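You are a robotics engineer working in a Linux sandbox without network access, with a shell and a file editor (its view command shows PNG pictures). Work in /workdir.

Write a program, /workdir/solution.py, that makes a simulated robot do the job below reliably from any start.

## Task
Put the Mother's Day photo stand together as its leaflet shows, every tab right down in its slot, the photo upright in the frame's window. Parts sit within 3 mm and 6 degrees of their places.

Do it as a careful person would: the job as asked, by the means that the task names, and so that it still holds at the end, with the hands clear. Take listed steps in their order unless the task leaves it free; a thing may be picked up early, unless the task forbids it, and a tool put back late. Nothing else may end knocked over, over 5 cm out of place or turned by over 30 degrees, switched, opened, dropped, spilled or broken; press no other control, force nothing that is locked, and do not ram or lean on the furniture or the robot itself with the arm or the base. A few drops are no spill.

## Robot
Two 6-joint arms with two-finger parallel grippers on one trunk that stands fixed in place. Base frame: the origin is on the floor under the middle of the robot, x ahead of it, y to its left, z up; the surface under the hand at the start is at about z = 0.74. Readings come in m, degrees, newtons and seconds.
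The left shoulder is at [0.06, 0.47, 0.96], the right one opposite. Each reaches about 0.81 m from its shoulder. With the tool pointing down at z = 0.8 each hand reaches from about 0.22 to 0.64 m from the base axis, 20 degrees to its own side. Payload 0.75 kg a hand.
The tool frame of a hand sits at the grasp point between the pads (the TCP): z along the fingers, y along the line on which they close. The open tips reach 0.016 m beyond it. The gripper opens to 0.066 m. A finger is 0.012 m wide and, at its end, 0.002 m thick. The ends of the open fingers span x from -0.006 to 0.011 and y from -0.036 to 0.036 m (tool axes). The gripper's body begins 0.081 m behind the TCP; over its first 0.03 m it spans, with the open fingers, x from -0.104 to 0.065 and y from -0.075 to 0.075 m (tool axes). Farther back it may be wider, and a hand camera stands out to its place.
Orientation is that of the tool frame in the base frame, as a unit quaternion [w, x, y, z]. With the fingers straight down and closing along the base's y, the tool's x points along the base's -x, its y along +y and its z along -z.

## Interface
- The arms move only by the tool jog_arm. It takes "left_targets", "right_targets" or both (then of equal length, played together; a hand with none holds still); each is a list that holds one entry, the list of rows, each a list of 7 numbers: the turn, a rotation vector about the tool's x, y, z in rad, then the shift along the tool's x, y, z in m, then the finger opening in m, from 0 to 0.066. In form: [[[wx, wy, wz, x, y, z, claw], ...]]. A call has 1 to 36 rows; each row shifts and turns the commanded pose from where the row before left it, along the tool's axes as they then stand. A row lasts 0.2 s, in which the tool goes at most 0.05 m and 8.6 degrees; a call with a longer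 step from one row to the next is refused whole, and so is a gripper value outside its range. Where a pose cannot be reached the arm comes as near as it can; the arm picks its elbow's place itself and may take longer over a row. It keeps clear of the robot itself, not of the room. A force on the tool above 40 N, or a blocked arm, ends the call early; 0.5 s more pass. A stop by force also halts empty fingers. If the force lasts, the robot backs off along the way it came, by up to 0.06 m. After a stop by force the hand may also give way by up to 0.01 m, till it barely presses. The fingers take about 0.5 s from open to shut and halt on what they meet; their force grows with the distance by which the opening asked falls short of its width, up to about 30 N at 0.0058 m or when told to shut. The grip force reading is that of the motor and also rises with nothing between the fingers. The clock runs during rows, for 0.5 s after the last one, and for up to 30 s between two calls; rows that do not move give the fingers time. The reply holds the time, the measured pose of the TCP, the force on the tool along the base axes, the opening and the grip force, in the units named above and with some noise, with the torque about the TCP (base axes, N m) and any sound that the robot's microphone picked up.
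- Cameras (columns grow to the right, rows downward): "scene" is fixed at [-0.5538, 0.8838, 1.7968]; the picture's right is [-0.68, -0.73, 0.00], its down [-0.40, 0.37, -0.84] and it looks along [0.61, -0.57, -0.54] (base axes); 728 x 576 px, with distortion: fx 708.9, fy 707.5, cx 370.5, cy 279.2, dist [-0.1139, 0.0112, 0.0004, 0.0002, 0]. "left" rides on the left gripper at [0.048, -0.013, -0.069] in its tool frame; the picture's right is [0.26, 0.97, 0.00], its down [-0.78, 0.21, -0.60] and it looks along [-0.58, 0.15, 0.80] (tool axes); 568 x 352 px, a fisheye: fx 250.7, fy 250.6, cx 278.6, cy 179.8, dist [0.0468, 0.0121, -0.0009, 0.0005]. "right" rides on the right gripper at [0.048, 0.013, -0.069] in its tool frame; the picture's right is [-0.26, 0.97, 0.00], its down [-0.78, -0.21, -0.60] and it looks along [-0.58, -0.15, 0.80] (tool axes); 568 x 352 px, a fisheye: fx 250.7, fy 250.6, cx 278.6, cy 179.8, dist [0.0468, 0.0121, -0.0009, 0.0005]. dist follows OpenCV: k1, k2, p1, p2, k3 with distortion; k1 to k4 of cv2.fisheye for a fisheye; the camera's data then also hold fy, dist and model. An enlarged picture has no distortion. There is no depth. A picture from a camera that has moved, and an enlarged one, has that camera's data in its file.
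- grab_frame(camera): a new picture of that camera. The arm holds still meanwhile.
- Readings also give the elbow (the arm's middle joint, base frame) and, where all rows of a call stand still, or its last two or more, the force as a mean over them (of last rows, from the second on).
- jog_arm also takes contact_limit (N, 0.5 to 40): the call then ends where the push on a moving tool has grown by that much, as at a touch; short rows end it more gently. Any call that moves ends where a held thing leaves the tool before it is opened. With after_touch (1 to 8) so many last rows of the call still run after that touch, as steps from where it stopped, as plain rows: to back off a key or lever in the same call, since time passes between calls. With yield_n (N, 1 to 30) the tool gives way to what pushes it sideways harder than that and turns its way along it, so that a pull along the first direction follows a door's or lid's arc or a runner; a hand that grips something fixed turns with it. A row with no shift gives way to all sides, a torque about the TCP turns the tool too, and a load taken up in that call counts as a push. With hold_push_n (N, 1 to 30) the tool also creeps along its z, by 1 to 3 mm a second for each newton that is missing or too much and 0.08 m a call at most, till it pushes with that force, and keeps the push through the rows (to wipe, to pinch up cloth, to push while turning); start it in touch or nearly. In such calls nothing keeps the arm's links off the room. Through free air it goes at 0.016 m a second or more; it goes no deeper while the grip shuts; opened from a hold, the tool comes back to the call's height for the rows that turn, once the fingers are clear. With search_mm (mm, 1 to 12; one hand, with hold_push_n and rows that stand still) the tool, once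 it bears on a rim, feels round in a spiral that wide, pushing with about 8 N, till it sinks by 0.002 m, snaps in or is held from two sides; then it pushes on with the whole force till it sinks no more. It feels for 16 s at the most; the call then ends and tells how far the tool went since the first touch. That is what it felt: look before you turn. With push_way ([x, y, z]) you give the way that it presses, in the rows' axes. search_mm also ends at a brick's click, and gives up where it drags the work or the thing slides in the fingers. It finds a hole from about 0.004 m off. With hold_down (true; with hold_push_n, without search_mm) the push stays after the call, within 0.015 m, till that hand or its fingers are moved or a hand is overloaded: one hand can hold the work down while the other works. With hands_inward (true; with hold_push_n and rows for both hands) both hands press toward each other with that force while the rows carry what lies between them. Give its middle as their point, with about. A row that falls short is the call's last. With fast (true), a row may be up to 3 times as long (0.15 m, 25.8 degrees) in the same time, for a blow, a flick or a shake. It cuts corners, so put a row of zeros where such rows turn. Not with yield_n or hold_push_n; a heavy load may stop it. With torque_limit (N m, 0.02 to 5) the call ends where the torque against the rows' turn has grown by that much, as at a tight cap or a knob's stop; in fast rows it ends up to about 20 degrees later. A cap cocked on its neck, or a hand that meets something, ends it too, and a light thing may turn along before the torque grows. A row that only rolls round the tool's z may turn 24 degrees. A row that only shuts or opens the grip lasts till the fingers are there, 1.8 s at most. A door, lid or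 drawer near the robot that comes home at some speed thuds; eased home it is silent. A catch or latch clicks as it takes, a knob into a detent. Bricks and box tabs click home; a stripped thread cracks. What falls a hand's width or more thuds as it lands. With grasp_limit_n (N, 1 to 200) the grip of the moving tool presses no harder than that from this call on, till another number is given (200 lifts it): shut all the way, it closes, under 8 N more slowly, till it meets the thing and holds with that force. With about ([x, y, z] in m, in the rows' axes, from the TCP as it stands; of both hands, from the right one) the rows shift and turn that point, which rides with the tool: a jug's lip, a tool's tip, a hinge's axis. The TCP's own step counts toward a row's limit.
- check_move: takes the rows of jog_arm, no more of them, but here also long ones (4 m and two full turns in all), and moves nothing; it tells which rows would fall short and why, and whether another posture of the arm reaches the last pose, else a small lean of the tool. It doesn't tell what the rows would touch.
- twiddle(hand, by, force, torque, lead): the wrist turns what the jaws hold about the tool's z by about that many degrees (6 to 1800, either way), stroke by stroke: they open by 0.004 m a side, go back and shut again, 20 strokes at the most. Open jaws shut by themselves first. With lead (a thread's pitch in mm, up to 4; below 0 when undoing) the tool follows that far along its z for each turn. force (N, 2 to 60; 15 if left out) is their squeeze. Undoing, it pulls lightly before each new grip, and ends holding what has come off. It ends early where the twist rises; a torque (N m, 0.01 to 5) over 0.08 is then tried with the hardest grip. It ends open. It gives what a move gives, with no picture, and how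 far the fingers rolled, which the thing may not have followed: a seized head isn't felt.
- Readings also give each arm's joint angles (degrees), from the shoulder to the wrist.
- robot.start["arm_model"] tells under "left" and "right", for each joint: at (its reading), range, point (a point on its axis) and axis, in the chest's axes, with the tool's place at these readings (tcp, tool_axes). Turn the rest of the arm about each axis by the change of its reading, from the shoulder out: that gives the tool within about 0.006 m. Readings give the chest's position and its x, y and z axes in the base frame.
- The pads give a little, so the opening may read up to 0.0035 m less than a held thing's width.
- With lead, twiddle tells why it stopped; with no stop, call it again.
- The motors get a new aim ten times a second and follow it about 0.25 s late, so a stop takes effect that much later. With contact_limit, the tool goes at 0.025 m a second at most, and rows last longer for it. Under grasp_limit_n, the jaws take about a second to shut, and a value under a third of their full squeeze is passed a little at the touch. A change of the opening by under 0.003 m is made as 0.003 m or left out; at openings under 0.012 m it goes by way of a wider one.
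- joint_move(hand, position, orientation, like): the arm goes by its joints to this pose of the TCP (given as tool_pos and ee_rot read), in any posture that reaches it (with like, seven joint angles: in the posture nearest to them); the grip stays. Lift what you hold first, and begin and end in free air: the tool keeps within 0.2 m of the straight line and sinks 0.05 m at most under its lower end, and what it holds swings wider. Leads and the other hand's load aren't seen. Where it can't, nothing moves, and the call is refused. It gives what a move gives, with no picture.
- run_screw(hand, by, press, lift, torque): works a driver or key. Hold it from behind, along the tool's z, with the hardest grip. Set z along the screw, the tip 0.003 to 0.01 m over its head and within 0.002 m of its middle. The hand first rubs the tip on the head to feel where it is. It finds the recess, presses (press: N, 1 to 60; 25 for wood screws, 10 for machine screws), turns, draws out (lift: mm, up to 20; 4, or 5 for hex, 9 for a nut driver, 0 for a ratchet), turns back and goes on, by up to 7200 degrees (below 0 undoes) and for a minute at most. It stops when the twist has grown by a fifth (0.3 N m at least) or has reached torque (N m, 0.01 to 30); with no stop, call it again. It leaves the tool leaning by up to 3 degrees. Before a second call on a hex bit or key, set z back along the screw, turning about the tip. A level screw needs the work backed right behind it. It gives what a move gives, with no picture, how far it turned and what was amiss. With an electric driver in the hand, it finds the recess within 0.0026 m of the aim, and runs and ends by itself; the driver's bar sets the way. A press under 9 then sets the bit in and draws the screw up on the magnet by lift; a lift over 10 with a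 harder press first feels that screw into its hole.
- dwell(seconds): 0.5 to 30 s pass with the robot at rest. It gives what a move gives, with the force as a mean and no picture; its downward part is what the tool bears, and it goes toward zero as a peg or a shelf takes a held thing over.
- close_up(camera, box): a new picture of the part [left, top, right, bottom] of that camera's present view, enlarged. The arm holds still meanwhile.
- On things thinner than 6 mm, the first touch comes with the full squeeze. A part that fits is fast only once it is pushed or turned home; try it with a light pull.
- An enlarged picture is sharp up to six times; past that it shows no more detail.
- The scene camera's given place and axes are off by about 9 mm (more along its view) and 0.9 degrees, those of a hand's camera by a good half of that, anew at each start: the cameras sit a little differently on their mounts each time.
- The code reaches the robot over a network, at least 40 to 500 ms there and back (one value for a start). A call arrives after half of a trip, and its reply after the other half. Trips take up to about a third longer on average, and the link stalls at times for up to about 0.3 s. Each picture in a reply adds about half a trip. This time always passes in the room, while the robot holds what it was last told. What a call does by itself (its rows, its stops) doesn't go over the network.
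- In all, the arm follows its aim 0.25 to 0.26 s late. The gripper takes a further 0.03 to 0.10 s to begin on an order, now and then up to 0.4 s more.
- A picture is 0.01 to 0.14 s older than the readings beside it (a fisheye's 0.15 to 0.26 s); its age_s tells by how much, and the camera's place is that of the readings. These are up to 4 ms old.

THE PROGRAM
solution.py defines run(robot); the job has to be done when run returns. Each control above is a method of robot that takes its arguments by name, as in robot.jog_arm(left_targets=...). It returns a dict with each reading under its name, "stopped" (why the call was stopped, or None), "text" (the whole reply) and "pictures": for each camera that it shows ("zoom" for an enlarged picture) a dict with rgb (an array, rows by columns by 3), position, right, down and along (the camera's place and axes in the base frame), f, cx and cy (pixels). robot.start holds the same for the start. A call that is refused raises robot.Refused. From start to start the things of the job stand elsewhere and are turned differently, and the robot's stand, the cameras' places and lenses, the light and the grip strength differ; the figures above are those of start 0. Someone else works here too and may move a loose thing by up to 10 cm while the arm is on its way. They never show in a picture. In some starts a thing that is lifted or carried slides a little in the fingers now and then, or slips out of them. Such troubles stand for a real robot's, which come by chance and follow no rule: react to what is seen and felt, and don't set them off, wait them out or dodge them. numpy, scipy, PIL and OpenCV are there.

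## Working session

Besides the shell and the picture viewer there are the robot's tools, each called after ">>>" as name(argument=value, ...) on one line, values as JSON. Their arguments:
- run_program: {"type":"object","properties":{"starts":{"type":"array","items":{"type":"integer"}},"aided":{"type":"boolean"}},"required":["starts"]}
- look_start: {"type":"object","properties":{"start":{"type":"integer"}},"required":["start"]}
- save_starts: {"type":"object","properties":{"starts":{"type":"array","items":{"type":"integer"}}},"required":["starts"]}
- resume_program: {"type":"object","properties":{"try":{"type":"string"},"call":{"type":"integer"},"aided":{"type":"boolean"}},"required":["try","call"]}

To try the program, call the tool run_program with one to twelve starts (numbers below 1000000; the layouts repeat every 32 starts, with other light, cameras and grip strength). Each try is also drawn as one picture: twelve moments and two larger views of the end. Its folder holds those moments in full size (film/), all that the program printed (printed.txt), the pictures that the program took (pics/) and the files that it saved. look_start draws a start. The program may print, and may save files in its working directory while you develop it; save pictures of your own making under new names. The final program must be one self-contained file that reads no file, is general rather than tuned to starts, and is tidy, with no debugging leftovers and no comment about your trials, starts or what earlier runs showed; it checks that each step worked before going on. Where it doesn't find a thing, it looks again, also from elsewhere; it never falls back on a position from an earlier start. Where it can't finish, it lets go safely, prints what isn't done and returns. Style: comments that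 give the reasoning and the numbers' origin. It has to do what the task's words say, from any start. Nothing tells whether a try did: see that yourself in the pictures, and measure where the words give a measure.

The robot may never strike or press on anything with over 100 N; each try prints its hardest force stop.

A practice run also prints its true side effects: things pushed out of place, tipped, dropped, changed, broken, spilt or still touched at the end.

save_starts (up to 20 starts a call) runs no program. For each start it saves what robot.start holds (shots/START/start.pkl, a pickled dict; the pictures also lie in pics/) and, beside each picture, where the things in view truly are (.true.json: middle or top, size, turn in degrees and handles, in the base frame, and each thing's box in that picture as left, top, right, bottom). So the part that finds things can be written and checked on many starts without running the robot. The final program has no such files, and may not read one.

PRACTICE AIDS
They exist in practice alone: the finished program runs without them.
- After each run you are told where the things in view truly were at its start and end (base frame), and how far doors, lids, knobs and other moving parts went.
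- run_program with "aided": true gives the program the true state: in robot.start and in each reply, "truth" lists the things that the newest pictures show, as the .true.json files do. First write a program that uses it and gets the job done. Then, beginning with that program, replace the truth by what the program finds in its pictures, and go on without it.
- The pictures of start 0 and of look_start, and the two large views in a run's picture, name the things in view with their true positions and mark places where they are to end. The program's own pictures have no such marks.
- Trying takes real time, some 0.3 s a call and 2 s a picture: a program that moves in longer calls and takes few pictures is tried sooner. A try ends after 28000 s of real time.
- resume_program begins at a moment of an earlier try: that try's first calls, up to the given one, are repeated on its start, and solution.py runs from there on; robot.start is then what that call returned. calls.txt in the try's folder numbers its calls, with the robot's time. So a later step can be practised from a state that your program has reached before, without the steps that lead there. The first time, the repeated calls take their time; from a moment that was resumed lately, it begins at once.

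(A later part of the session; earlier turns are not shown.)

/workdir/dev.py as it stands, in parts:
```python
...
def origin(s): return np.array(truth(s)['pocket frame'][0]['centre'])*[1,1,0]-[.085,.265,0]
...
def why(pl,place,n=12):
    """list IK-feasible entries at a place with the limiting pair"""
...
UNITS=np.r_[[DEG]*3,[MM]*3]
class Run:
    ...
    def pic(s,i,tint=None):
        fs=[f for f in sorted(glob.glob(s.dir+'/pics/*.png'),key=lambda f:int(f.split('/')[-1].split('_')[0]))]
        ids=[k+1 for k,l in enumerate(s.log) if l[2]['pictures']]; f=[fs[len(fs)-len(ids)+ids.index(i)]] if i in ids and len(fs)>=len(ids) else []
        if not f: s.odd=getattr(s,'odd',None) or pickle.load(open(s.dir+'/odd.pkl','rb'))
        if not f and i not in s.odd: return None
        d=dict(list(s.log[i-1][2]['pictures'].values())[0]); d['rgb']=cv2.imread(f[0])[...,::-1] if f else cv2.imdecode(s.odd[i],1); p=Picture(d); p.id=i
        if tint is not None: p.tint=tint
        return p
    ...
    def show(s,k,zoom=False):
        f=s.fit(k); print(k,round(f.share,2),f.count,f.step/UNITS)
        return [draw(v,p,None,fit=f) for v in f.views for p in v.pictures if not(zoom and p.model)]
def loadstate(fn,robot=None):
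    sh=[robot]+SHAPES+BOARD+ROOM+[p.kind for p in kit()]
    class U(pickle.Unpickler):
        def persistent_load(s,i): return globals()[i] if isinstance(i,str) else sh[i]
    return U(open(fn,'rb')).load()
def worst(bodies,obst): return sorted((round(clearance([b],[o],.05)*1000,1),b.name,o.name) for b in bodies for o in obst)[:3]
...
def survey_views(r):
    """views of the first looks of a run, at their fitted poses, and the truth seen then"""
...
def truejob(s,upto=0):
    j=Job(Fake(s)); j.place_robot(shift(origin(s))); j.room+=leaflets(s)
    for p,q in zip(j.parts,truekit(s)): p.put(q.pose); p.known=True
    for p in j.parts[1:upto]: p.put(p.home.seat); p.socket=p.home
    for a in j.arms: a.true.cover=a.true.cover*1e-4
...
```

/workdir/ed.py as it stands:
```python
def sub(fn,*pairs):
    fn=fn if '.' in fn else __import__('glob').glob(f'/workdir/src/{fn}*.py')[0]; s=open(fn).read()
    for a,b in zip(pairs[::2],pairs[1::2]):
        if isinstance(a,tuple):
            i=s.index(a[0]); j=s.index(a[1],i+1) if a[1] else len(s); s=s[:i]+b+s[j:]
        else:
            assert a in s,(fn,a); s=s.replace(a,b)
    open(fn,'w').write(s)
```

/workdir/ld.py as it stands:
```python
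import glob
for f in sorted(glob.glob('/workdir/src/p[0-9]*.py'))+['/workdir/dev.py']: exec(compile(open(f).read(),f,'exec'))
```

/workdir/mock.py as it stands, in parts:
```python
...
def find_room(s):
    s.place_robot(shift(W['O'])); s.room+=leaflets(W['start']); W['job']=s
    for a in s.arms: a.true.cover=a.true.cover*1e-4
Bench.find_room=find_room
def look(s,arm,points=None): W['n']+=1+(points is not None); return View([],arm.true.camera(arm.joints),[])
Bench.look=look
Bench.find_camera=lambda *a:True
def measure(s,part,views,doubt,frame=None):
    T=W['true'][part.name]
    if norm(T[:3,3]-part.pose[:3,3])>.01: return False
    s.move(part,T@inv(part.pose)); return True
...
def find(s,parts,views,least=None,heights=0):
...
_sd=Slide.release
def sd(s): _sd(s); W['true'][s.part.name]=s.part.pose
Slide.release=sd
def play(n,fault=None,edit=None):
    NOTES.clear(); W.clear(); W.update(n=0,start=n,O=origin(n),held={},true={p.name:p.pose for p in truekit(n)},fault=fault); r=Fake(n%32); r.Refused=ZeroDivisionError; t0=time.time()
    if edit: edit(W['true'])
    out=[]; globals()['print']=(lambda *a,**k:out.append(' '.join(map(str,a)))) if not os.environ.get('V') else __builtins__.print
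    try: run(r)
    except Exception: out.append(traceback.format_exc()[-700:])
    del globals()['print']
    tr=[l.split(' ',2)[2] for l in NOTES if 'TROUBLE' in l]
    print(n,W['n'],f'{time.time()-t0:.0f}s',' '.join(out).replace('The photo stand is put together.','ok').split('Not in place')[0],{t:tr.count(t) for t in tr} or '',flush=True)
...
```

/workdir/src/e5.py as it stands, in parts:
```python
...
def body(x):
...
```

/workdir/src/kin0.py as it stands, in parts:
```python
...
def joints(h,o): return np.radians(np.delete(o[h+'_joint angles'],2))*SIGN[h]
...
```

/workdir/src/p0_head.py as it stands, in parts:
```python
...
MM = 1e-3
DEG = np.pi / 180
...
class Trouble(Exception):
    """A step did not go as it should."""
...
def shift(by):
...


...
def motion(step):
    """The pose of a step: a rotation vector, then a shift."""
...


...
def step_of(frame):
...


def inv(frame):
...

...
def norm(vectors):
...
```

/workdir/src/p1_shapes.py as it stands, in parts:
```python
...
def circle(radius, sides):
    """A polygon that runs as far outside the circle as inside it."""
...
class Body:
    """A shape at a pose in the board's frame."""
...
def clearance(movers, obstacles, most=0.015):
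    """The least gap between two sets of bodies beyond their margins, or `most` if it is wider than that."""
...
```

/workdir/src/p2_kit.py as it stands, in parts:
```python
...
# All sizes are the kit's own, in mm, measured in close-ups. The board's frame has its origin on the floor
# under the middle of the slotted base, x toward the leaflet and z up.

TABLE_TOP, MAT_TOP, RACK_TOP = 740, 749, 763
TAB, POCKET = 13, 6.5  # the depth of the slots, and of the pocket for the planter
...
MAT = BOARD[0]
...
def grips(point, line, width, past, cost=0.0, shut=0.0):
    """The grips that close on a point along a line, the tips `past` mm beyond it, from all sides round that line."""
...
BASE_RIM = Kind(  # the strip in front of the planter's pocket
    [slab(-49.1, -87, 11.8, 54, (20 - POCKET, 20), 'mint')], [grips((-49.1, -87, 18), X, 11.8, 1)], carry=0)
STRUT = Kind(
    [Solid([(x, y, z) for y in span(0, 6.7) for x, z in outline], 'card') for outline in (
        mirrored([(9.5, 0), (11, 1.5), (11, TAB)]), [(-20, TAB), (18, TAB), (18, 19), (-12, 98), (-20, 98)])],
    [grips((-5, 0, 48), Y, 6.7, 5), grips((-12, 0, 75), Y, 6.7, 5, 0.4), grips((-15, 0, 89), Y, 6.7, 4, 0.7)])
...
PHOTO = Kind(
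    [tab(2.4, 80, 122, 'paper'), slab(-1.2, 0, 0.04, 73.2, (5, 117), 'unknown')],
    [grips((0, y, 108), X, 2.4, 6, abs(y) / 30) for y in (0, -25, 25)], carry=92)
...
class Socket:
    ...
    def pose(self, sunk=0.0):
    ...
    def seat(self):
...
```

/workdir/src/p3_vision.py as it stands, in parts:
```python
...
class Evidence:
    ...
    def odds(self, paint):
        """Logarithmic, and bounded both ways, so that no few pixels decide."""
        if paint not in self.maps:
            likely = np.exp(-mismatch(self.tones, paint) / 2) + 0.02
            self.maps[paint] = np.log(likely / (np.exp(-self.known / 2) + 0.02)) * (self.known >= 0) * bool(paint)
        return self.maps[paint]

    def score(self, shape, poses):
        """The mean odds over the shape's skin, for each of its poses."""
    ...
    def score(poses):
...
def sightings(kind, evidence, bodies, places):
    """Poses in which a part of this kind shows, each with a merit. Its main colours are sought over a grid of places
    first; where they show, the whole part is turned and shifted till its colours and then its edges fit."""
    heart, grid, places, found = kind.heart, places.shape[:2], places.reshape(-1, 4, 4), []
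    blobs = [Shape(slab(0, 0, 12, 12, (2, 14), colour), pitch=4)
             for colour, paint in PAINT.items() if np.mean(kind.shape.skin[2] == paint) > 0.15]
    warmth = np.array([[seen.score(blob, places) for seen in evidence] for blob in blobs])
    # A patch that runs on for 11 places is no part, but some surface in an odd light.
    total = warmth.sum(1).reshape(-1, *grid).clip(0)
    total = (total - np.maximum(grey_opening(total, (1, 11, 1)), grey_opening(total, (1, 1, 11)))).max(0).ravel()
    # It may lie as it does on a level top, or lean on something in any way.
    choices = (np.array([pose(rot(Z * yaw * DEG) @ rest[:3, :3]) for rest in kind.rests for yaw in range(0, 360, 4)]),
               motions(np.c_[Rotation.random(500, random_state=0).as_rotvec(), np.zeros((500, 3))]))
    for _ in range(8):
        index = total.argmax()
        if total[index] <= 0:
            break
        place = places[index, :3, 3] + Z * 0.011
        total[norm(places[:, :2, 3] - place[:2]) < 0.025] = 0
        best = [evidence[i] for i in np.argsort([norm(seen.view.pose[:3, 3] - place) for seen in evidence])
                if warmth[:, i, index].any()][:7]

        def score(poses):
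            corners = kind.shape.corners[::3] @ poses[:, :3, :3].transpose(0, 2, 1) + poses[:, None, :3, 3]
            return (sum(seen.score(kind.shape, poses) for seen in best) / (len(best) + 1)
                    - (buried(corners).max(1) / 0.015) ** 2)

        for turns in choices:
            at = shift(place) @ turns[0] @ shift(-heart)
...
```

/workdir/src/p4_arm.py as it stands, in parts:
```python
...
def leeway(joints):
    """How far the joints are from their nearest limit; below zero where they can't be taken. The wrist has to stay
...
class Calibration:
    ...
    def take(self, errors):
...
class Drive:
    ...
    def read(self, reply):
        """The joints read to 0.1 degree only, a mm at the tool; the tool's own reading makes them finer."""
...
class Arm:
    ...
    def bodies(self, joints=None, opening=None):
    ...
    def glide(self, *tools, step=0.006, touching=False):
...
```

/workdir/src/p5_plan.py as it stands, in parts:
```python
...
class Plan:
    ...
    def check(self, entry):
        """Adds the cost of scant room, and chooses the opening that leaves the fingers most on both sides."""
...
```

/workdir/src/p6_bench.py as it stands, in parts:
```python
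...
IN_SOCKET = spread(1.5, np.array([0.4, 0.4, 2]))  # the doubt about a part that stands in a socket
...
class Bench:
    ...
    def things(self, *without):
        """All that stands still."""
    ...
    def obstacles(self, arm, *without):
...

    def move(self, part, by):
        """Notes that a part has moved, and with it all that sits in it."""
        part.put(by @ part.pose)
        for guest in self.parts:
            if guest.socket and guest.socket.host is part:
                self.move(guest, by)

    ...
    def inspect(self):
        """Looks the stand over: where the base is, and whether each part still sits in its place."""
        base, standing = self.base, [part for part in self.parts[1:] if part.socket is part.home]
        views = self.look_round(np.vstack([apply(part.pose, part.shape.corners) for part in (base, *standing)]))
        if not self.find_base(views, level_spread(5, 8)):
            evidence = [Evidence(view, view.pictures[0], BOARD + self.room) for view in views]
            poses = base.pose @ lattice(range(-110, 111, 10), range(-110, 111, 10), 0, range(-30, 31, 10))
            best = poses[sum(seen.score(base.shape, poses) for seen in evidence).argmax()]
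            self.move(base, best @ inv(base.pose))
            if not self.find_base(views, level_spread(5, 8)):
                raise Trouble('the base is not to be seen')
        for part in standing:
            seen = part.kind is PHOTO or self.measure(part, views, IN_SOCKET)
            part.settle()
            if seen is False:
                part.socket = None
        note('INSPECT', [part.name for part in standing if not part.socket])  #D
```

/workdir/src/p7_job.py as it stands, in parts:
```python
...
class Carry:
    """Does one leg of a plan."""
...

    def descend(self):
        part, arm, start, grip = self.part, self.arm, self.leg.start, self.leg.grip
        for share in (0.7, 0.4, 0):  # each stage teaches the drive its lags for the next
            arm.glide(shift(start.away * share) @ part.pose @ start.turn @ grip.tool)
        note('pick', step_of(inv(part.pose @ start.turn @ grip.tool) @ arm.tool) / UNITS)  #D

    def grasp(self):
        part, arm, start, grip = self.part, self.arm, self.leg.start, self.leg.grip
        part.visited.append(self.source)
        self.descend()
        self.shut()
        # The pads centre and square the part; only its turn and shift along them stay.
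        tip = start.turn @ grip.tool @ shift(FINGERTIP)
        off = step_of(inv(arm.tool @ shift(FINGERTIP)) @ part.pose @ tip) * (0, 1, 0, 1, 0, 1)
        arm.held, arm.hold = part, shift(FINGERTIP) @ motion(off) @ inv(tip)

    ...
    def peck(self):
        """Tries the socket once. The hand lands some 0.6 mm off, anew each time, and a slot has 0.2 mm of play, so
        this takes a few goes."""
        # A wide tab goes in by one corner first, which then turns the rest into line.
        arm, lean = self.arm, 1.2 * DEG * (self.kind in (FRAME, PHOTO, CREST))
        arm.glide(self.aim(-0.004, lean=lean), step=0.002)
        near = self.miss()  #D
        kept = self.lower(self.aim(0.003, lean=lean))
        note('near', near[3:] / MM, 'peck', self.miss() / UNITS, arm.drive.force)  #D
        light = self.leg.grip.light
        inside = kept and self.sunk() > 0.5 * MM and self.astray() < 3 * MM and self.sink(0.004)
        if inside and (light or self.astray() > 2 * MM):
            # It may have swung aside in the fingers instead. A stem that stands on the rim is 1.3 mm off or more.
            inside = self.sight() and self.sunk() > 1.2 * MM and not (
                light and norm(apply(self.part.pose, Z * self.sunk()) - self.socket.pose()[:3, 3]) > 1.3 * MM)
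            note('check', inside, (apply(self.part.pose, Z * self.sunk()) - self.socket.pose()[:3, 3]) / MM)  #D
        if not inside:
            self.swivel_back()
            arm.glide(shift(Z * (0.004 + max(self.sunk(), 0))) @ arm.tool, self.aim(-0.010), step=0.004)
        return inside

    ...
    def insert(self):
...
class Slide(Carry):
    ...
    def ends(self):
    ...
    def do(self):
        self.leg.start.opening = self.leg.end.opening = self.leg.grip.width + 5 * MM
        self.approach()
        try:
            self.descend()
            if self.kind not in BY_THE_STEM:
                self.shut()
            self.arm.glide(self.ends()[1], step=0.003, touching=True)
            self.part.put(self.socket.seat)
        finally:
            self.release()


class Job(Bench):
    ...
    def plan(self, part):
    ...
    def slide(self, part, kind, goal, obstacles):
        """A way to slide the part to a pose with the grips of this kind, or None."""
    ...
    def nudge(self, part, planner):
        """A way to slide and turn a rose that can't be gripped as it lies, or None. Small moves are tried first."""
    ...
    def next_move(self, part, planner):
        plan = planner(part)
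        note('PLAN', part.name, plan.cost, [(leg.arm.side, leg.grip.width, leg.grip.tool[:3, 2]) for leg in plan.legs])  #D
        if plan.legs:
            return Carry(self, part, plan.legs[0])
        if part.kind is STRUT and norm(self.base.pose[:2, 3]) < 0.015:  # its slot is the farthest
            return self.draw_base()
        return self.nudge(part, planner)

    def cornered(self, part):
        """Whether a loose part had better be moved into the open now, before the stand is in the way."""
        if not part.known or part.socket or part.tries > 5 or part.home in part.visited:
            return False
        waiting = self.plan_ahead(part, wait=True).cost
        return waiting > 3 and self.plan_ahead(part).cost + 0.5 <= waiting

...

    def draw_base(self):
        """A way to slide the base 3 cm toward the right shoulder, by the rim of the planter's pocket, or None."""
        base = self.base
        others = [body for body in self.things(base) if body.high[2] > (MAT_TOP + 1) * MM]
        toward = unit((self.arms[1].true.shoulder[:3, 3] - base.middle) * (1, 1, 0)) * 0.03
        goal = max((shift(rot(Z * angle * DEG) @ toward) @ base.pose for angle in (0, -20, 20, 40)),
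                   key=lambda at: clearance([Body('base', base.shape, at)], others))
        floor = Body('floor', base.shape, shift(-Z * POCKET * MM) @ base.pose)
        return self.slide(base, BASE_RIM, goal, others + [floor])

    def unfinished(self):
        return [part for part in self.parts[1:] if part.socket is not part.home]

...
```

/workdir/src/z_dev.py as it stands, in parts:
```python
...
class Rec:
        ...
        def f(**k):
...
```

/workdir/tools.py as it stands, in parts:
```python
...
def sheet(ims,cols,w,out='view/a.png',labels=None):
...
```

```bash
cd /workdir && python3 - <<'EOF'
exec(open('ld.py').read())
r=Run('35.111')
for i in (503,505,506): print(r.log[i-1][2]['text'][:260].replace('\n',' '),'|',[l for l in r.log[i-1][2]['text'].split('\n') if 'ound' in l or 'hear' in l])
for i in (492,499,509,510,511,512,513):
    print(i,r.log[i-1][0],[(np.round(np.array(t['centre'])-origin(111),3)*1000,t['tilt'],t['yaw']) for t in r.log[i-1][2].get('truth') or [] if t['name'] in('letter m','slotted base')])
sheet([*r.show(640),*r.show(638,True)],3) if 'sheet' in globals() else 0
EOF
grep -n "def sheet" -A6 tools.py; cat v.py
```

```text
t: 1523.9 left_tool_pos: [0.4662, 0.016, 0.8107] left_ee_rot: [0.022, 0.982, 0.04, 0.183] left_ft_force: [-1.5, 1.2, 1.3] left_mean force: [-1.87, 2.31, 2.37] left_torque: [0.1, 0.07, 0.02] left_width: 0.0 left_grip_force: 25.8 left_joint angles: [53.3, 52.8,  | []
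t: 1531.6 left_tool_pos: [0.4664, 0.0163, 0.8117] left_ee_rot: [0.022, 0.982, 0.039, 0.183] left_ft_force: [0.5, -0.7, -0.1] left_mean force: [0.65, -0.79, 0.13] left_torque: [-0.03, -0.02, -0.01] left_width: 0.0095 left_grip_force: 0.0 left_joint angles: [53. | []
t: 1535.1 left_tool_pos: [0.4557, 0.0159, 0.8579] left_ee_rot: [0.02, 0.982, 0.038, 0.181] left_ft_force: [0.8, -0.8, -1.8] left_torque: [-0.1, -0.1, 0.0] left_width: 0.0097 left_grip_force: 0.1 left_joint angles: [54.1, 47.9, 0.0, 56.0, -18.0, 63.3, -115.1] l | []
492 close_up [(array([  -5., -200.,  772.]), 0, -90.0), (array([-31.,  21., 779.]), 0, -89.0), (array([  4.,   3., 759.]), 0, -90.0)]
499 grab_frame [(array([  -5., -200.,  772.]), 0, -90.0), (array([-31.,  21., 779.]), 0, -89.0), (array([  4.,   3., 759.]), 0, -90.0)]
509 jog_arm [(array([  -5., -200.,  772.]), 0, -90.0), (array([-128.,  480., 1040.]), 44, 89.0), (array([  4.,   0., 759.]), 0, -89.0)]
510 jog_arm [(array([  -5., -200.,  772.]), 0, -90.0), (array([-128.,  480., 1040.]), 44, 89.0), (array([  4.,   0., 759.]), 0, -89.0)]
511 grab_frame [(array([  -5., -200.,  772.]), 0, -90.0), (array([-128.,  480., 1040.]), 44, 89.0), (array([  4.,   0., 759.]), 0, -89.0)]
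512 close_up [(array([  -5., -200.,  772.]), 0, -90.0), (array([-128.,  480., 1040.]), 44, 89.0), (array([  4.,   0., 759.]), 0, -89.0)]
513 jog_arm [(array([  -5., -200.,  772.]), 0, -90.0), (array([-128.,  480., 1040.]), 44, 89.0), (array([  4.,   0., 759.]), 0, -89.0)]
640 1.0 49 [ 0.08  0.36 -0.1   0.05  0.    0.01]
638 0.97 397 [-0.06 -0.11  0.7  -0.1  -0.34  0.04]
2:def sheet(ims,cols,w,out='view/a.png',labels=None):
3-    t=[]
4-    for i,im in enumerate(ims):
5-        lab=labels[i] if labels else None
6-        if isinstance(im,str): lab=lab or im.split('/')[-1][:-4]; im=cv2.imread(im)
7-        im=cv2.resize(im,(w,int(im.shape[0]*w/im.shape[1])),interpolation=cv2.INTER_AREA if w<im.shape[1] else cv2.INTER_CUBIC)
8-        if lab: cv2.putText(im,str(lab),(3,14),0,.5,(0,0,0),3); cv2.putText(im,str(lab),(3,14),0,.5,(0,255,255),1)
exec(open('ld.py').read())
import sys
r=Run(sys.argv[1]); ims=[]
for a in sys.argv[2:]:
    ims+=[r.pic(int(a[1:])).rgb[...,::-1].astype(np.uint8)] if a[0]=='p' else r.show(int(a.rstrip('z')),a[-1]=='z')
c=int(os.environ.get('C',min(len(ims),3))); sheet(ims,c,int(os.environ.get('W',1700))//c)Traceback (most recent call last):
  File "<stdin>", line 6, in <module>
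TypeError: sheet() missing 1 required positional argument: 'w'
```

```bash
cd /workdir && python3 - <<'EOF'
exec(open('ld.py').read())
r=Run('35.111')
ids=[i+1 for i,l in enumerate(r.log) if l[0]=='grab_frame' and l[1]['camera']=='left' and i>503][:2]; print(ids)
print([(i+1,l[2]['left_width']) for i,l in enumerate(r.log) if 503<i<560 and l[0]=='jog_arm' and 'left_targets' in l[1]])
sheet([*r.show(640),*[r.pic(i).rgb[...,::-1].astype(np.uint8) for i in ids[:1]]],2,900)
EOF
```

```text
[523, 526]
[(505, 0.0095), (506, 0.0097), (507, 0.01), (508, 0.01), (522, 0.011), (525, 0.011), (528, 0.0112), (533, 0.0115), (534, 0.0115), (536, 0.0115), (538, 0.0118), (540, 0.0118), (541, 0.012), (542, 0.012), (544, 0.0123), (545, 0.0123), (547, 0.0125), (548, 0.0125), (550, 0.0127), (551, 0.0127), (553, 0.0127), (554, 0.013), (556, 0.013), (557, 0.013)]
640 1.0 49 [ 0.08  0.36 -0.1   0.05  0.    0.01]
```

View /workdir/view/a.png

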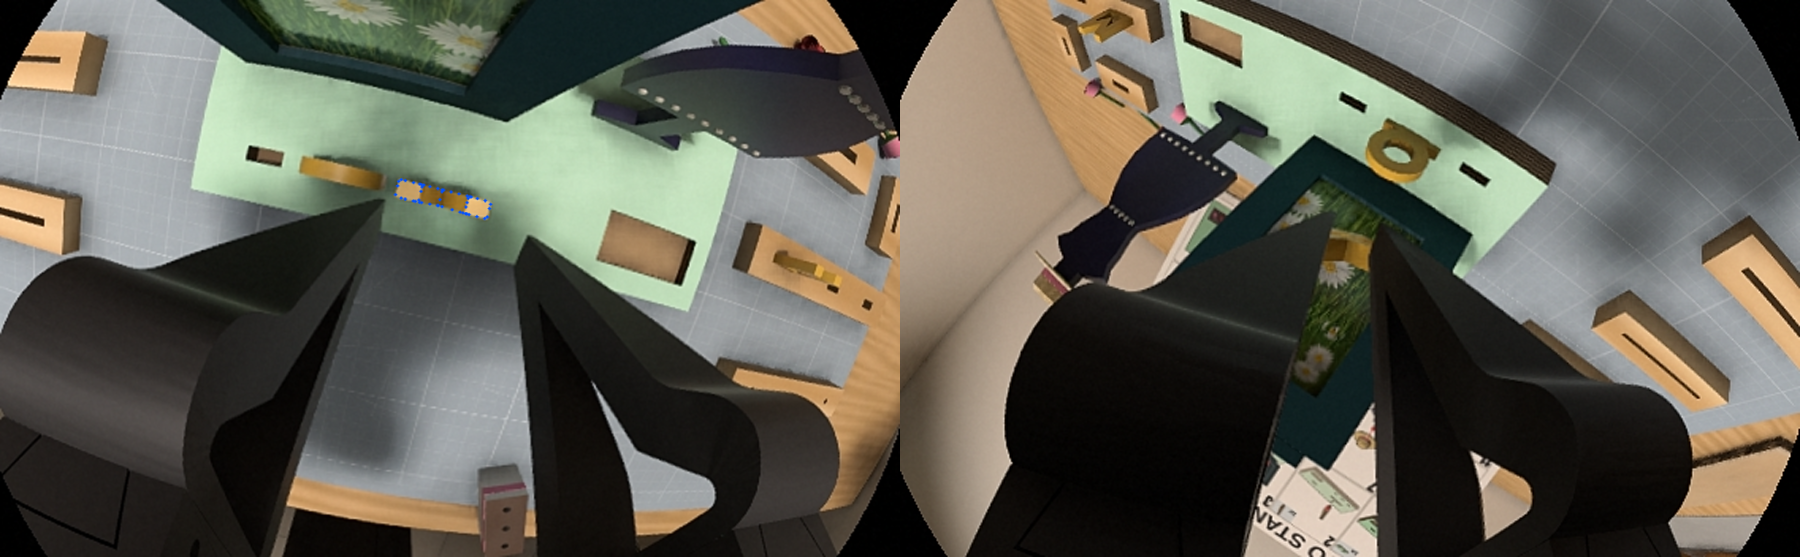

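```bash
cd /workdir && cat > k15.py <<'EOF'
import glob,re,sys,numpy as np
R=[]
for d in sorted(glob.glob(f'runs/{sys.argv[1]}_*/notes.txt')):
    L=open(d).read().split('\n')
    for i,l in enumerate(L):
        if '] PLAN' in l: p=' '.join(l.split()[2:5])
        if '] pick' in l:
            v=np.array(l[l.rindex('[')+1:-1].split(),float); R.append((np.linalg.norm(v[3:]),d[5:-10],p,l[:l.index(']')+1],v,L[i+1][6:40]))
a=np.array([r[0] for r in R]); print(len(R),np.percentile(a,[50,90,95,99]),np.std([r[4] for r in R],0).round(2))
for r in sorted(R,key=lambda r:-r[0])[:16]: print(round(r[0],1),*r[1:])
print([ (r[4],r[5]) for r in R if '033_start36' in r[1] and 'letter M' in r[2]])
EOF
python3 k15.py '03[0235]'
```

```text
655 [1.06737997 2.14079417 2.57743809 3.55012383] [0.18 0.16 0.18 0.89 0.8  0.82]
11.2 035_start111 left letter M [502] [-0.99  0.73 -0.23  6.01  3.68 -8.67] BACK OUT the left letter M is not 
4.8 033_start53 left letter M [444] [-0.42  0.46 -0.44  3.06  2.7  -2.51] shut 31.10 32.00 21.50 
4.6 030_start22 frame 4.31 [('left', [135] [-0.51 -0.42  0.57 -3.79  2.25 -1.46] shut 9.60 10.50 23.70 
4.2 035_start100 dress form 1.10 [269] [-0.11 -0.21  0.06 -2.62 -0.82  3.16] shut 5.90 6.70 26.90 
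3.9 032_start51 left letter M [634] [ 0.41 -0.19 -0.02 -2.27 -2.11  2.38] shut 30.90 32.00 30.10 
3.9 033_start48 strut inf [] [57] [-0.28  0.32  0.18  2.21  1.61 -2.75] hut 10.60 11.80 30.50 
3.9 030_start29 dress form 1.11 [254] [ 0.48 -0.1   0.17 -2.49 -2.03  2.13] shut 5.70 6.70 31.20 
3.3 032_start52 strut 0.59 [('right', [61] [-0.1   0.38 -0.25  2.93  0.91  1.19] hut 5.70 6.70 33.40 
3.3 033_start53 left letter M [370] [-0.23 -0.35 -0.4  -3.17 -0.73  0.31] shut 31.10 32.00 22.50 
3.3 035_start100 planter 1.36 [('right', [743] [-0.45  0.07 -0.42  1.7   2.29 -1.58] shut 23.10 24.00 15.50 
3.2 033_start55 tall rose 3.47 [900] [ 0.55  0.07 -0.01 -0.14 -2.73  1.72] shut 19.40 18.00 0.50 
3.2 030_start27 tall rose 0.45 [958] [ 0.56  0.13 -0.28 -0.83 -2.9  -1.  ] shut 19.40 18.00 1.50 
3.2 033_start89 first short rose [641] [ 0.27 -0.27 -0.16 -2.92 -1.2  -0.2 ] shut 19.00 18.00 0.80 
3.1 033_start35 right letter M [440] [ 0.38  0.15  0.01  2.65 -0.96 -1.28] shut 31.10 32.00 29.10 
3.0 032_start49 frame 1.58 [('left', [89] [-0.15  0.03  0.21 -2.36  1.53 -1.14] hut 9.20 10.50 32.70 
3.0 033_start48 dress form 1.76 [217] [-0.47 -0.08 -0.21  1.89  1.18 -2.04] shut 5.70 6.70 30.90 
[(array([-0.19, -0.14, -0.45, -2.51,  0.65, -0.35]), 'shut 31.00 32.00 20.10 '), (array([-0.12,  0.07,  0.35,  0.15,  0.07, -0.36]), 'shut 31.10 32.00 20.50 '), (array([ 0.  , -0.46, -0.14, -1.51,  0.89, -0.19]), 'BACK OUT the right arm stopped: st'), (array([ 0.14, -0.12,  0.16,  0.78, -0.89,  0.78]), 'shut 31.10 32.00 20.10 ')]
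```

```bash
cd /workdir
ls runs/035_start118/state*|tr '\n' ' '; python3 - <<'EOF'
exec(open('ld.py').read())
j=loadstate('runs/035_start118/state286.pkl'); p=j.parts[4]
print(j.base.pose[:3,3]/MM,[ (a.true.offsets/DEG,a.true.shoulder[:3,3]/MM) for a in j.arms])
pl=j.plan(p); print(pl.cost); why(pl,1,8)
for a in j.arms:
    q=a.true.joints(np.array([pl.tools[1,0],shift(Z*p.kind.rise)@pl.tools[1,0]])); lw=leeway(q).min(0)
    for g in np.argsort(-lw)[:4]: print(a.side,g,pl.tools[1,0,g][:3,2],lw[g]/DEG,q[0,g]/DEG,q[1,g]/DEG)
print('pick'); why(pl,0,6)
EOF
```

```text
runs/035_start118/state111.pkl runs/035_start118/state143.pkl runs/035_start118/state176.pkl runs/035_start118/state286.pkl runs/035_start118/state297.pkl runs/035_start118/state308.pkl runs/035_start118/state317.pkl runs/035_start118/state328.pkl runs/035_start118/state338.pkl runs/035_start118/state348.pkl runs/035_start118/state46.pkl [  1.55   1.51 749.01] [(array([ 1.72,  0.19, -0.27, -6.94, -1.81, -0.3 ]), array([-500.09,  581.25,  960.96])), (array([ 0.56, -0.19,  0.05, -4.08, -1.73,  1.1 ]), array([-497.51, -360.11,  959.73]))]
inf
  r g66 w6 z[ 0.01  0.92 -0.38] x[0.   0.38 0.92] c0.5 2.5 finger/part
  r g64 w6 z[ 0.01  0.87 -0.5 ] x[0.   0.5  0.87] c0.5 2.5 finger/part
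  r g67 w6 z[ 0.01  0.92 -0.38] x[-0.   -0.38 -0.92] c0.5 2.5 finger/part
  r g65 w6 z[ 0.01  0.87 -0.5 ] x[-0.   -0.5  -0.87] c0.5 2.5 finger/part
  r g68 w6 z[ 0.01  0.97 -0.26] x[0.   0.26 0.97] c0.5 2.5 finger/part
  r g69 w6 z[ 0.01  0.97 -0.26] x[-0.   -0.26 -0.97] c0.5 2.5 finger/part
  r g71 w6 z[ 0.01  0.99 -0.13] x[-0.   -0.13 -0.99] c0.5 0.3 finger/part
  r g70 w6 z[ 0.01  0.99 -0.13] x[0.   0.13 0.99] c0.5 0.3 finger/part
left 122 [-0.01 -0.99 -0.13] 4.034329435999122 [-32.86  65.47  34.49 -79.84  61.04  97.24] [-32.88  63.13  32.22 -77.12  61.39  91.9 ]
left 123 [-0.01 -0.99 -0.13] 3.7734376156971536 [-32.81  65.73  34.93 -80.25  61.06 -81.95] [-32.82  63.21  33.01 -77.63  61.36 -87.09]
left 120 [-0.01 -1.    0.  ] 1.9804968210497902 [-32.67  67.52  35.7  -90.18  62.77 105.25] [-32.69  64.32  35.14 -88.09  62.35 100.96]
left 121 [-0.01 -1.    0.  ] 1.455964505467509 [-32.67  68.04  35.62 -90.43  62.82 -74.25] [-32.69  64.7   35.34 -88.42  62.41 -78.37]
right 256 [ 0.01  0.87 -0.5 ] 22.764797943501854 [22.1  46.74 56.3  66.99 64.84 88.87] [22.08 44.97 52.62 64.69 67.43 94.19]
right 257 [ 0.01  0.87 -0.5 ] 22.755479530938562 [ 22.33  46.74  55.44  66.61  65.02 -90.16] [ 22.32  45.1   51.54  64.3   67.69 -84.78]
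right 259 [ 0.01  0.92 -0.38] 22.400551658093978 [ 21.15  47.1   59.62  77.06  64.84 -99.16] [ 21.13  44.84  56.79  74.69  66.44 -93.78]
right 258 [ 0.01  0.92 -0.38] 22.23618073647631 [20.96 47.26 60.23 77.41 64.78 79.95] [20.95 44.9  57.57 75.06 66.33 85.27]
pick
  l g45 w6 z[ 0.   -0.26 -0.97] x[ 0.   -0.97  0.26] c0.1 2.5 finger/part
  l g43 w6 z[ 0.   -0.38 -0.92] x[ 0.   -0.92  0.38] c0.1 2.5 finger/part
  l g44 w6 z[ 0.   -0.26 -0.97] x[ 0.    0.97 -0.26] c0.1 2.5 finger/part
  l g42 w6 z[ 0.   -0.38 -0.92] x[ 0.    0.92 -0.38] c0.1 2.5 finger/part
  l g47 w6 z[ 0.   -0.13 -0.99] x[ 0.   -0.99  0.13] c0.1 2.5 finger/part
  l g46 w6 z[ 0.   -0.13 -0.99] x[ 0.    0.99 -0.13] c0.1 2.5 finger/part
```

```bash
cd /workdir && python3 - <<'EOF'
exec(open('ld.py').read())
for st,k in ((286,4),(176,3)):
  j=loadstate(f'runs/035_start118/state{st}.pkl'); p=j.parts[k]
  pl=j.plan(p); a=j.arms[0]
  q=a.true.joints(np.array([pl.tools[:,0],shift(Z*p.kind.rise)@pl.tools[:,0]])); lw=leeway(q).min(0)
  for g in np.argsort(-lw[1])[:6]:
    T=pl.tools[0,0,g]; print(g,T[:3,2],lw[:,g]/DEG,'pick',q[0,0,g]/DEG,q[1,0,g]/DEG,'put',q[0,1,g][1:3]/DEG,q[1,1,g][1:3]/DEG,pl.costs[:,0,g,0])
    for place in (0,1):
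        if lw[place,g]>0: print('     ',worst(a.bodies(q[0,place,g],p.kind.grips[g].width+.004),pl.obstacles[place]+[Body('part',p.kind.shape,pl.places[place])])[:2])
EOF
```

```text
122 [ 0.   -0.99 -0.13] [14.98  4.03] pick [-14.93  54.52  96.46 -90.19  78.93 151.16] [-14.96  48.71  99.15 -89.49  78.55 147.97] put [65.47 34.49] [63.13 32.22] [ inf 1.87]
      [(np.float64(-7.6), 'palm', 'mat'), (np.float64(-1.2), 'palm', 'table')]
      [(np.float64(1.5), 'finger', 'part'), (np.float64(1.5), 'finger', 'part')]
123 [ 0.   -0.99 -0.13] [14.17  3.77] pick [-14.84  55.33  96.07 -90.2   79.02 -28.43] [-14.87  49.49  98.86 -89.53  78.65 -31.53] put [65.73 34.93] [63.21 33.01] [ inf 1.87]
      [(np.float64(-19.9), 'palm', 'table'), (np.float64(-6.0), 'palm', 'mat')]
      [(np.float64(1.5), 'finger', 'part'), (np.float64(1.5), 'finger', 'part')]
120 [ 0. -1. -0.] [10.45  1.98] pick [-14.63  59.05  93.98 -93.8   86.02 153.77] [-14.66  53.09  97.3  -93.55  85.52 151.15] put [67.52 35.7 ] [64.32 35.14] [ inf 2.11]
      [(np.float64(-13.5), 'palm', 'table'), (np.float64(-7.5), 'palm', 'mat')]
      [(np.float64(1.5), 'finger', 'part'), (np.float64(1.5), 'finger', 'part')]
121 [ 0. -1. -0.] [9.61 1.46] pick [-14.63  59.89  93.46 -93.83  86.08 -25.92] [-14.65  53.9   96.88 -93.59  85.6  -28.45] put [68.04 35.62] [64.7  35.34] [ inf 2.18]
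      [(np.float64(-19.9), 'palm', 'table'), (np.float64(-6.7), 'palm', 'mat')]
      [(np.float64(1.5), 'finger', 'part'), (np.float64(1.5), 'finger', 'part')]
125 [ 0.   -0.97 -0.26] [18.48 -1.43] pick [-15.53  51.02  97.95 -86.13  72.   -32.03] [-15.55  45.35 100.13 -84.89  71.84 -35.74] put [65.04 31.08] [63.85 26.57] [inf inf]
      [(np.float64(-20.0), 'palm', 'table'), (np.float64(1.5), 'finger', 'part')]
118 [ 0.   -0.99  0.13] [ 5.74 -1.49] pick [-14.81  63.76  90.8  -97.27  93.04 155.41] [-14.83  57.66  94.75 -97.33  92.5  153.33] put [70.99 34.06] [67.02 35.06] [inf inf]
      [(np.float64(-20.0), 'palm', 'table'), (np.float64(-14.4), 'forearm', 'table')]
216 [ 0. -1. -0.] [10.58  1.62] pick [-11.67  58.92  74.28 -89.14  84.9  133.76] [-11.74  44.11  77.8  -87.71  83.79 122.44] put [67.88 38.17] [59.65 31.96] [1.07  inf]
      [(np.float64(1.5), 'finger', 'part'), (np.float64(1.5), 'finger', 'part')]
      [(np.float64(-0.3), 'finger', 'frame'), (np.float64(-0.3), 'finger', 'frame')]
217 [ 0. -1. -0.] [9.86 1.05] pick [-11.66  59.64  73.91 -89.19  84.94 -45.88] [-11.74  44.66  77.84 -87.79  83.84 -56.97] put [68.45 38.  ] [59.72 32.77] [ inf 2.27]
      [(np.float64(-3.2), 'palm', 'mat'), (np.float64(1.5), 'finger', 'part')]
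      [(np.float64(-0.3), 'finger', 'frame'), (np.float64(-0.3), 'finger', 'frame')]
219 [ 0.   -0.99 -0.13] [13.7  -1.85] pick [-11.84  55.8   75.61 -83.32  79.64 -48.97] [-11.92  41.83  77.31 -80.73  79.8  -61.52] put [65.83 37.92] [60.43 26.15] [0.9 inf]
      [(np.float64(1.5), 'finger', 'part'), (np.float64(1.5), 'finger', 'part')]
214 [ 0.   -0.99  0.13] [ 6.5  -2.03] pick [-11.81  63.    71.94 -94.73  90.33 135.91] [-11.89  47.24  77.74 -94.35  88.29 126.14] put [71.53 36.16] [60.78 34.99] [1.26  inf]
      [(np.float64(1.5), 'finger', 'part'), (np.float64(1.5), 'finger', 'part')]
215 [ 0.   -0.99  0.13] [ 5.72 -2.84] pick [-11.88  63.78  71.43 -94.79  90.34 -43.82] [-11.96  47.84  77.65 -94.42  88.34 -53.34] put [72.34 35.48] [61.15 35.2 ] [inf inf]
      [(np.float64(-12.5), 'palm', 'table'), (np.float64(-6.0), 'palm', 'mat')]
218 [ 0.   -0.99 -0.13] [14.36 -3.93] pick [-11.92  55.14  75.84 -83.28  79.58 130.58] [-11.99  41.36  77.14 -80.63  79.76 117.82] put [65.49 37.64] [61.   24.07] [0.89  inf]
      [(np.float64(1.5), 'finger', 'part'), (np.float64(1.5), 'finger', 'part')]
```

```bash
cd /workdir && cat > /tmp/e.py <<'EOF'
import sys; sys.path.insert(0,'/workdir')
from ed import sub
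sub('p7',("    def descend(self):","    def grasp("),'''    def descend(self):
        """Brings the open fingers round the part. Where there is little room, one may land on top of it instead."""
        start = self.leg.start
        goal = self.part.pose @ start.turn @ self.leg.grip.tool
        for _ in range(4):
            for share in 0.7, 0.4, 0:  # each stage teaches the drive its lags for the next
                self.arm.glide(shift(start.away * share) @ goal, touching=not share)
            note('pick', step_of(inv(goal) @ self.arm.tool) / UNITS)  #D
            if norm((self.arm.tool - goal)[:3, 3]) < 3 * MM:
                return
        raise Trouble(f'the fingers do not get round the {self.part.name}')

''',
"            self.part.put(self.socket.seat)\n        finally:","            self.bench.move(self.part, self.socket.seat @ inv(self.part.pose))\n        finally:",
("        if part.kind is STRUT and norm(","    def cornered("),"""        return self.draw_base(part) if part.socket else self.nudge(part, planner)

""",
("    def draw_base(self):","    def unfinished("),'''    def draw_base(self, part):
        """A way to slide the base, by the rim of the planter's pocket, so that a part's place comes within reach, or
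        None. It ends 3 cm from where it was found."""
        base, start, rated = self.base, self.base.pose, []
        standing = [body for body in self.things(base) if body.high[2] > (MAT_TOP + 1) * MM]
        beside = [body for body in standing if body not in self.load_of(base)]
        for place in circle(0.03, 16):
            by = shift([*(place - start[:2, 3]), 0])
            if place[0] < 0 and norm(by[:2, 3]) > 0.01:
                self.move(base, by)
                rated.append((self.plan(part).cost - clearance([base], beside, 0.01) / (3 * MM), base.pose))
                self.move(base, inv(by))
        obstacles = standing + [Body('floor', base.shape, shift(-Z * POCKET * MM) @ start)]
        goals = [goal for cost, goal in sorted(rated, key=lambda pair: pair[0]) if cost < np.inf]
        return next(filter(None, (self.slide(base, BASE_RIM, goal, obstacles) for goal in goals)), None)

''')
sub('p6',("    def move(self, part, by):","    def measure("),'''    def load_of(self, part):
        """The parts that sit in a part, those that sit in these, and so on."""
        guests = [guest for guest in self.parts if guest.socket and guest.socket.host is part]
        return sum(map(self.load_of, guests), guests)

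    def move(self, part, by):
        """Notes that a part has moved, and its load with it."""
        for each in part, *self.load_of(part):
            each.put(by @ each.pose)

''',
("            seen = part.kind is PHOTO or self.measure(part, views, IN_SOCKET)","        note('INSPECT'"),
'''            before = part.pose
            seen = part.kind is PHOTO or self.measure(part, views, IN_SOCKET)
            # It was measured closely when it went in; views that take in the whole stand are good to 4 mm.
            if seen is False or norm((part.pose - before)[:3, 3]) > 4 * MM:
                part.socket = None
            self.move(part, before @ inv(part.pose))
''')
sub('mock.py',"def sd(s): _sd(s); W['true'][s.part.name]=s.part.pose","""def sd(s):
    _sd(s); note('TROUBLE','slide '+s.part.name)
    for p in (s.part,*s.bench.load_of(s.part)): W['true'][p.name]=p.pose
_put=Carry.put
def put(s):
    _put(s); j=s.bench
    if W['start']>=32 and s.socket.host is not MAT:
        by=j.base.pose@motion(W['rng'].normal((0,0,0,.6,.2,0),(0,0,.3,.7,.7,0))*UNITS)@inv(j.base.pose); j.move(j.base,by)
        for p in (j.base,*j.load_of(j.base)): W['true'][p.name]=by@W['true'][p.name]
Carry.put=put""",
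"    for a in s.arms: a.true.cover=a.true.cover*1e-4\n","""    for a in s.arms: a.true.cover=a.true.cover*1e-4
    W['rng']=np.random.default_rng(W['start'])
    if W['start']>=32:
        C=pickle.load(open('cals.pkl','rb'))
        for a,(o,sh) in zip(s.arms,C[W['rng'].integers(len(C))]): a.true.take(np.r_[o,np.zeros(6),sh]*1.2)
""")
EOF
python3 /tmp/e.py; grep -n "def put" -A6 src/p1_shapes.py; grep -n "def clearance" -A12 src/p1_shapes.py; python3 - <<'EOF'
exec(open('ld.py').read())
C=[]
for d in sorted(glob.glob('runs/03[0235]_*')):
    fs=sorted(glob.glob(d+'/state*.pkl'),key=lambda f:int(f.split('state')[1][:-4]))
    if not fs: continue
    j=loadstate(fs[-1]); O=origin(int(d.split('start')[1]))
    C.append([(a.true.offsets,step_of(inv(shift(a.drive.place-O))@a.true.shoulder)) for a in j.arms])
pickle.dump(C,open('cals.pkl','wb')); A=np.array(C); print(len(C),A[:,:,0].std(0)/DEG,A[:,:,1].mean(0)/UNITS,A[:,:,1].std(0)/UNITS)
EOF
cat > k16.py <<'EOF'
exec(open('ld.py').read())
import resource; M=lambda:resource.getrusage(0).ru_maxrss//1024
print('loaded',M()); r=Run('35.104'); print('run',M()); V,tr,room=survey_views(r); print('views',M())
j=truejob(8); j.room=room
for p in j.parts:
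    if not p.visited: p.known=False
def note(*a): pass
t=time.time(); j.find([p for p in j.parts if not p.known],V); print('find',M(),time.time()-t,[p.known for p in j.parts])
EOF
OMP_NUM_THREADS=1 python3 k16.py
```

```text
133:    def put(self, at):
134-        self.pose, corners = at, apply(at, self.shape.corners)
135-        self.low, self.high = corners.min(0) - self.shape.margin, corners.max(0) + self.shape.margin
136-
137-
138-def clearance(movers, obstacles, most=0.015):
139-    """The least gap between two sets of bodies beyond their margins, or `most` if it is wider than that."""
138:def clearance(movers, obstacles, most=0.015):
139-    """The least gap between two sets of bodies beyond their margins, or `most` if it is wider than that."""
140-    lows, highs = (np.array([getattr(body, end) for body in obstacles]) for end in ('low', 'high'))
141-    for mover in movers:
142-        for index in np.flatnonzero(np.maximum(lows - mover.high, mover.low - highs).max(1) < most):
143-            shape = obstacles[index].shape
144-            margin = mover.shape.margin + shape.margin
145-            dots = apply(inv(obstacles[index].pose) @ mover.pose, mover.shape.dots)
146-            outside = np.maximum(shape.low - dots, dots - shape.high).clip(0)
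147-            outside = np.sqrt(outside ** 2 @ np.ones(3))
148-            near = outside <= max(most + margin, 0)
149-            if near.any():
150-                gaps = np.maximum(shape.distance(dots[near]), np.where(outside > 0, outside, -9)[near])
44 [[0.84 0.22 0.38 2.65 1.   1.95]
 [0.9  0.25 0.26 2.18 1.37 2.24]] [[-0.02  0.05  0.01 -2.35 -0.04 -0.18]
 [-0.05  0.03  0.01  0.46  0.46 -0.1 ]] [[0.16 0.23 0.55 4.27 2.13 0.57]
 [0.17 0.26 0.53 4.7  2.1  0.62]]
loaded 89
run 150
views 190
find 445 55.4467568397522 [True, True, True, True, True, True, True, True, True, True, True, True, True, True]
```

```bash
cd /workdir && export OMP_NUM_THREADS=1 && cat > /tmp/e.py <<'EOF'
import sys; sys.path.insert(0,'/workdir')
from ed import sub
sub('p3',"""            self.maps[paint] = np.log(likely / (np.exp(-self.known / 2) + 0.02)) * (self.known >= 0) * bool(paint)
""","""            odds = np.log(likely / (np.exp(-self.known / 2) + 0.02))
            self.maps[paint] = np.float16(odds * (self.known >= 0) * bool(paint))
""",
"    heart, grid, places, found = kind.heart, places.shape[:2], places.reshape(-1, 4, 4), []\n","    heart, found = kind.heart, []\n",
"[[seen.score(blob, places) for seen in evidence] for blob in blobs]","[[[seen.score(blob, row) for row in places] for seen in evidence] for blob in blobs]",
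"warmth.sum(1).reshape(-1, *grid).clip(0)","warmth.sum(1).clip(0)",
".max(0).ravel()\n    # It may",".max(0)\n    # It may",
"        index = total.argmax()\n","        index = np.unravel_index(total.argmax(), total.shape)\n",
"places[index, :3, 3] + Z","places[index][:3, 3] + Z",
"total[norm(places[:, :2, 3]","total[norm(places[..., :2, 3]",
"if warmth[:, i, index].any()]","if warmth[:, i].any(0)[index]]")
EOF
python3 /tmp/e.py; python3 k16.py & python3 mock.py 9 16 41 48 > o1 2>&1; wait; cat o1; python3 - <<'EOF'
exec(open('ld.py').read())
j=loadstate('runs/035_start118/state286.pkl'); p=j.parts[4]; t=time.time(); m=j.next_move(p,j.plan); print(m and (m.arm.side,m.socket.seat[:3,3]/MM,m.ends()[0][:3,2]),time.time()-t)
EOF
```

```text
loaded 89
run 150
views 190
find 310 56.27330470085144 [True, True, True, True, True, True, True, True, True, True, True, True, True, True]
9 644 70s ok {'slide base': 1}
16 679 82s ok {'slide base': 1, 'the right arm has no free way': 1}
41 620 117s Stopped, because the left arm has no free way.  {'slide base': 1, 'the right arm does not reach there': 1, 'the left arm has no free way': 8}
/workdir/src/p1_shapes.py:82: RuntimeWarning: divide by zero encountered in divide
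  meet = -(self.planes[:, :3] @ origin + self.planes[:, 3]) / slope
/workdir/src/p1_shapes.py:82: RuntimeWarning: invalid value encountered in divide
  meet = -(self.planes[:, :3] @ origin + self.planes[:, 3]) / slope
48 1100 90s Stopped, because the parts do not stay in their places.  {'slide base': 1, 'the right arm has no free way': 1, 'the right arm does not reach there': 1, 'no grip was found that brings the left letter M to its place': 5}
PLAN heart crest inf []
('right', array([-25.27,  16.88, 749.01]), array([-0.,  0., -1.])) 0.159623384475708
```

```bash
cd /workdir && export OMP_NUM_THREADS=1; (V=1 python3 mock.py 41 > o1 2>&1 & V=1 python3 mock.py 48 > o2 2>&1; wait); grep -vE "room|ADVANCE|INSPECT" o1 | cut -c1-150 | head -50; echo;  grep -vE "room|ADVANCE|INSPECT|IN " o2 | cut -c1-170 | head -30
```

```text
[43] PLAN strut inf []
[55] TROUBLE slide base
[65] PLAN strut 2.19 [('right', 0.0067, array([ 0.87,  0.  , -0.5 ]))]
[88] IN strut 1
[97] PLAN frame 1.52 [('left', 0.0105, array([ 0.  , -0.87, -0.5 ]))]
[123] IN frame 1
[132] PLAN photo 1.01 [('left', 0.0024, array([ 0.  , -0.92, -0.38]))]
[156] IN photo 1
[164] PLAN heart crest 0.88 [('left', 0.006, array([ 0.  , -0.92, -0.38]))]
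[187] IN heart crest 1
[195] PLAN dress form 1.85 [('right', 0.0067, array([ 0.  ,  0.87, -0.5 ]))]
[219] IN dress form 1
[239] PLAN hat 0.42 [('right', 0.021, array([ 0.61,  0.  , -0.79]))]
[265] IN hat 1
[274] PLAN letter O 1.65 [('right', 0.0305, array([ 0.71,  0.09, -0.7 ]))]
[301] IN letter O 1
[310] PLAN left letter M 9.19 [('right', 0.032, array([ 0.5 ,  0.  , -0.87])), ('left', 0.032, array([ 0.61,  0.  , -0.79]))]
[338] IN left letter M 1
[349] PLAN left letter M 4.12 [('left', 0.032, array([ 0.61,  0.  , -0.79]))]
[374] IN left letter M 1
[383] PLAN right letter M 2.08 [('right', 0.032, array([ 0.5 ,  0.  , -0.87]))]
[410] IN right letter M 1
[429] PLAN planter 0.54 [('right', 0.024, array([ 0.  ,  0.5 , -0.87]))]
[451] IN planter 1
[472] PLAN first short rose 0.78 [('right', 0.018000000000000002, array([-0.71,  0.  , -0.71]))]
[498] check True [-0.01 -0.09 -0.  ]
[499] IN first short rose 1
[518] PLAN second short rose 6.12 [('right', 0.018000000000000002, array([-0.97,  0.  ,  0.26])), ('right', 0.018000000000000002, array([ 0.92,  0.  ,
[546] PLAN second short rose 0.88 [('right', 0.018000000000000002, array([ 0.92,  0.  , -0.38]))]
[574] check False [10.81 17.76 -0.  ]
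[580] BACK OUT the right arm does not reach there
[590] TROUBLE the right arm does not reach there
[608] PLAN tall rose inf []
[618] PLAN tall rose inf []
[620] TROUBLE the left arm has no free way
[620] TROUBLE the left arm has no free way
[620] TROUBLE the left arm has no free way
[620] TROUBLE the left arm has no free way
[620] TROUBLE the left arm has no free way
[620] TROUBLE the left arm has no free way
[620] TROUBLE the left arm has no free way
[620] TROUBLE the left arm has no free way
Stopped, because the left arm has no free way.
Not in place: strut, frame, heart crest, dress form, hat, letter O, left letter M, right letter M, planter, first short rose, second short rose, tall 
41 620 92s  {'slide base': 1, 'the right arm does not reach there': 1, 'the left arm has no free way': 8}

[42] PLAN strut inf []
[54] TROUBLE slide base
[64] PLAN strut 2.34 [('right', 0.0067, array([ 0.87,  0.  , -0.5 ]))]
[96] PLAN frame 1.47 [('left', 0.0105, array([ 0.  , -0.87, -0.5 ]))]
[130] PLAN photo 0.83 [('left', 0.0024, array([ 0.  , -0.92, -0.38]))]
[162] PLAN heart crest 0.74 [('left', 0.006, array([ 0.  , -0.87, -0.5 ]))]
[193] PLAN dress form 2.05 [('right', 0.0067, array([ 0.  ,  0.87, -0.5 ]))]
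[238] PLAN hat 0.44 [('right', 0.021, array([ 0.61,  0.  , -0.79]))]
[272] PLAN letter O 1.63 [('right', 0.0305, array([ 0.71,  0.09, -0.7 ]))]
[308] PLAN left letter M 8.80 [('right', 0.032, array([ 0.5 ,  0.  , -0.87])), ('left', 0.032, array([ 0.61,  0.  , -0.79]))]
[344] PLAN left letter M 3.85 [('left', 0.032, array([ 0.61,  0.  , -0.79]))]
[378] PLAN right letter M 1.95 [('right', 0.032, array([ 0.5 ,  0.  , -0.87]))]
[423] PLAN planter 0.41 [('right', 0.024, array([ 0.  , -0.71, -0.71]))]
[466] PLAN first short rose 6.45 [('right', 0.018000000000000002, array([-0.79,  0.  ,  0.61])), ('right', 0.018000000000000002, array([ 0.97,  0.  , -0.26]))]
[476] BACK OUT the right arm has no free way
[483] TROUBLE the right arm has no free way
[503] PLAN first short rose 6.76 [('right', 0.018000000000000002, array([0.71, 0.  , 0.71])), ('right', 0.018000000000000002, array([ 1.,  0., -0.]))]
[528] PLAN first short rose 1.39 [('right', 0.018000000000000002, array([ 1.,  0., -0.]))]
[557] check False [ 2.25 -3.71 -0.  ]
[575] BACK OUT the right arm does not reach there
[586] TROUBLE the right arm does not reach there
[605] PLAN second short rose inf []
[614] PLAN second short rose inf []
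[623] PLAN tall rose inf []
[632] PLAN tall rose inf []
/workdir/src/p1_shapes.py:82: RuntimeWarning: divide by zero encountered in divide
  meet = -(self.planes[:, :3] @ origin + self.planes[:, 3]) / slope
[709] PLAN left letter M inf []
[709] TROUBLE no grip was found that brings the left letter M to its place
/workdir/src/p1_shapes.py:82: RuntimeWarning: invalid value encountered in divide
```

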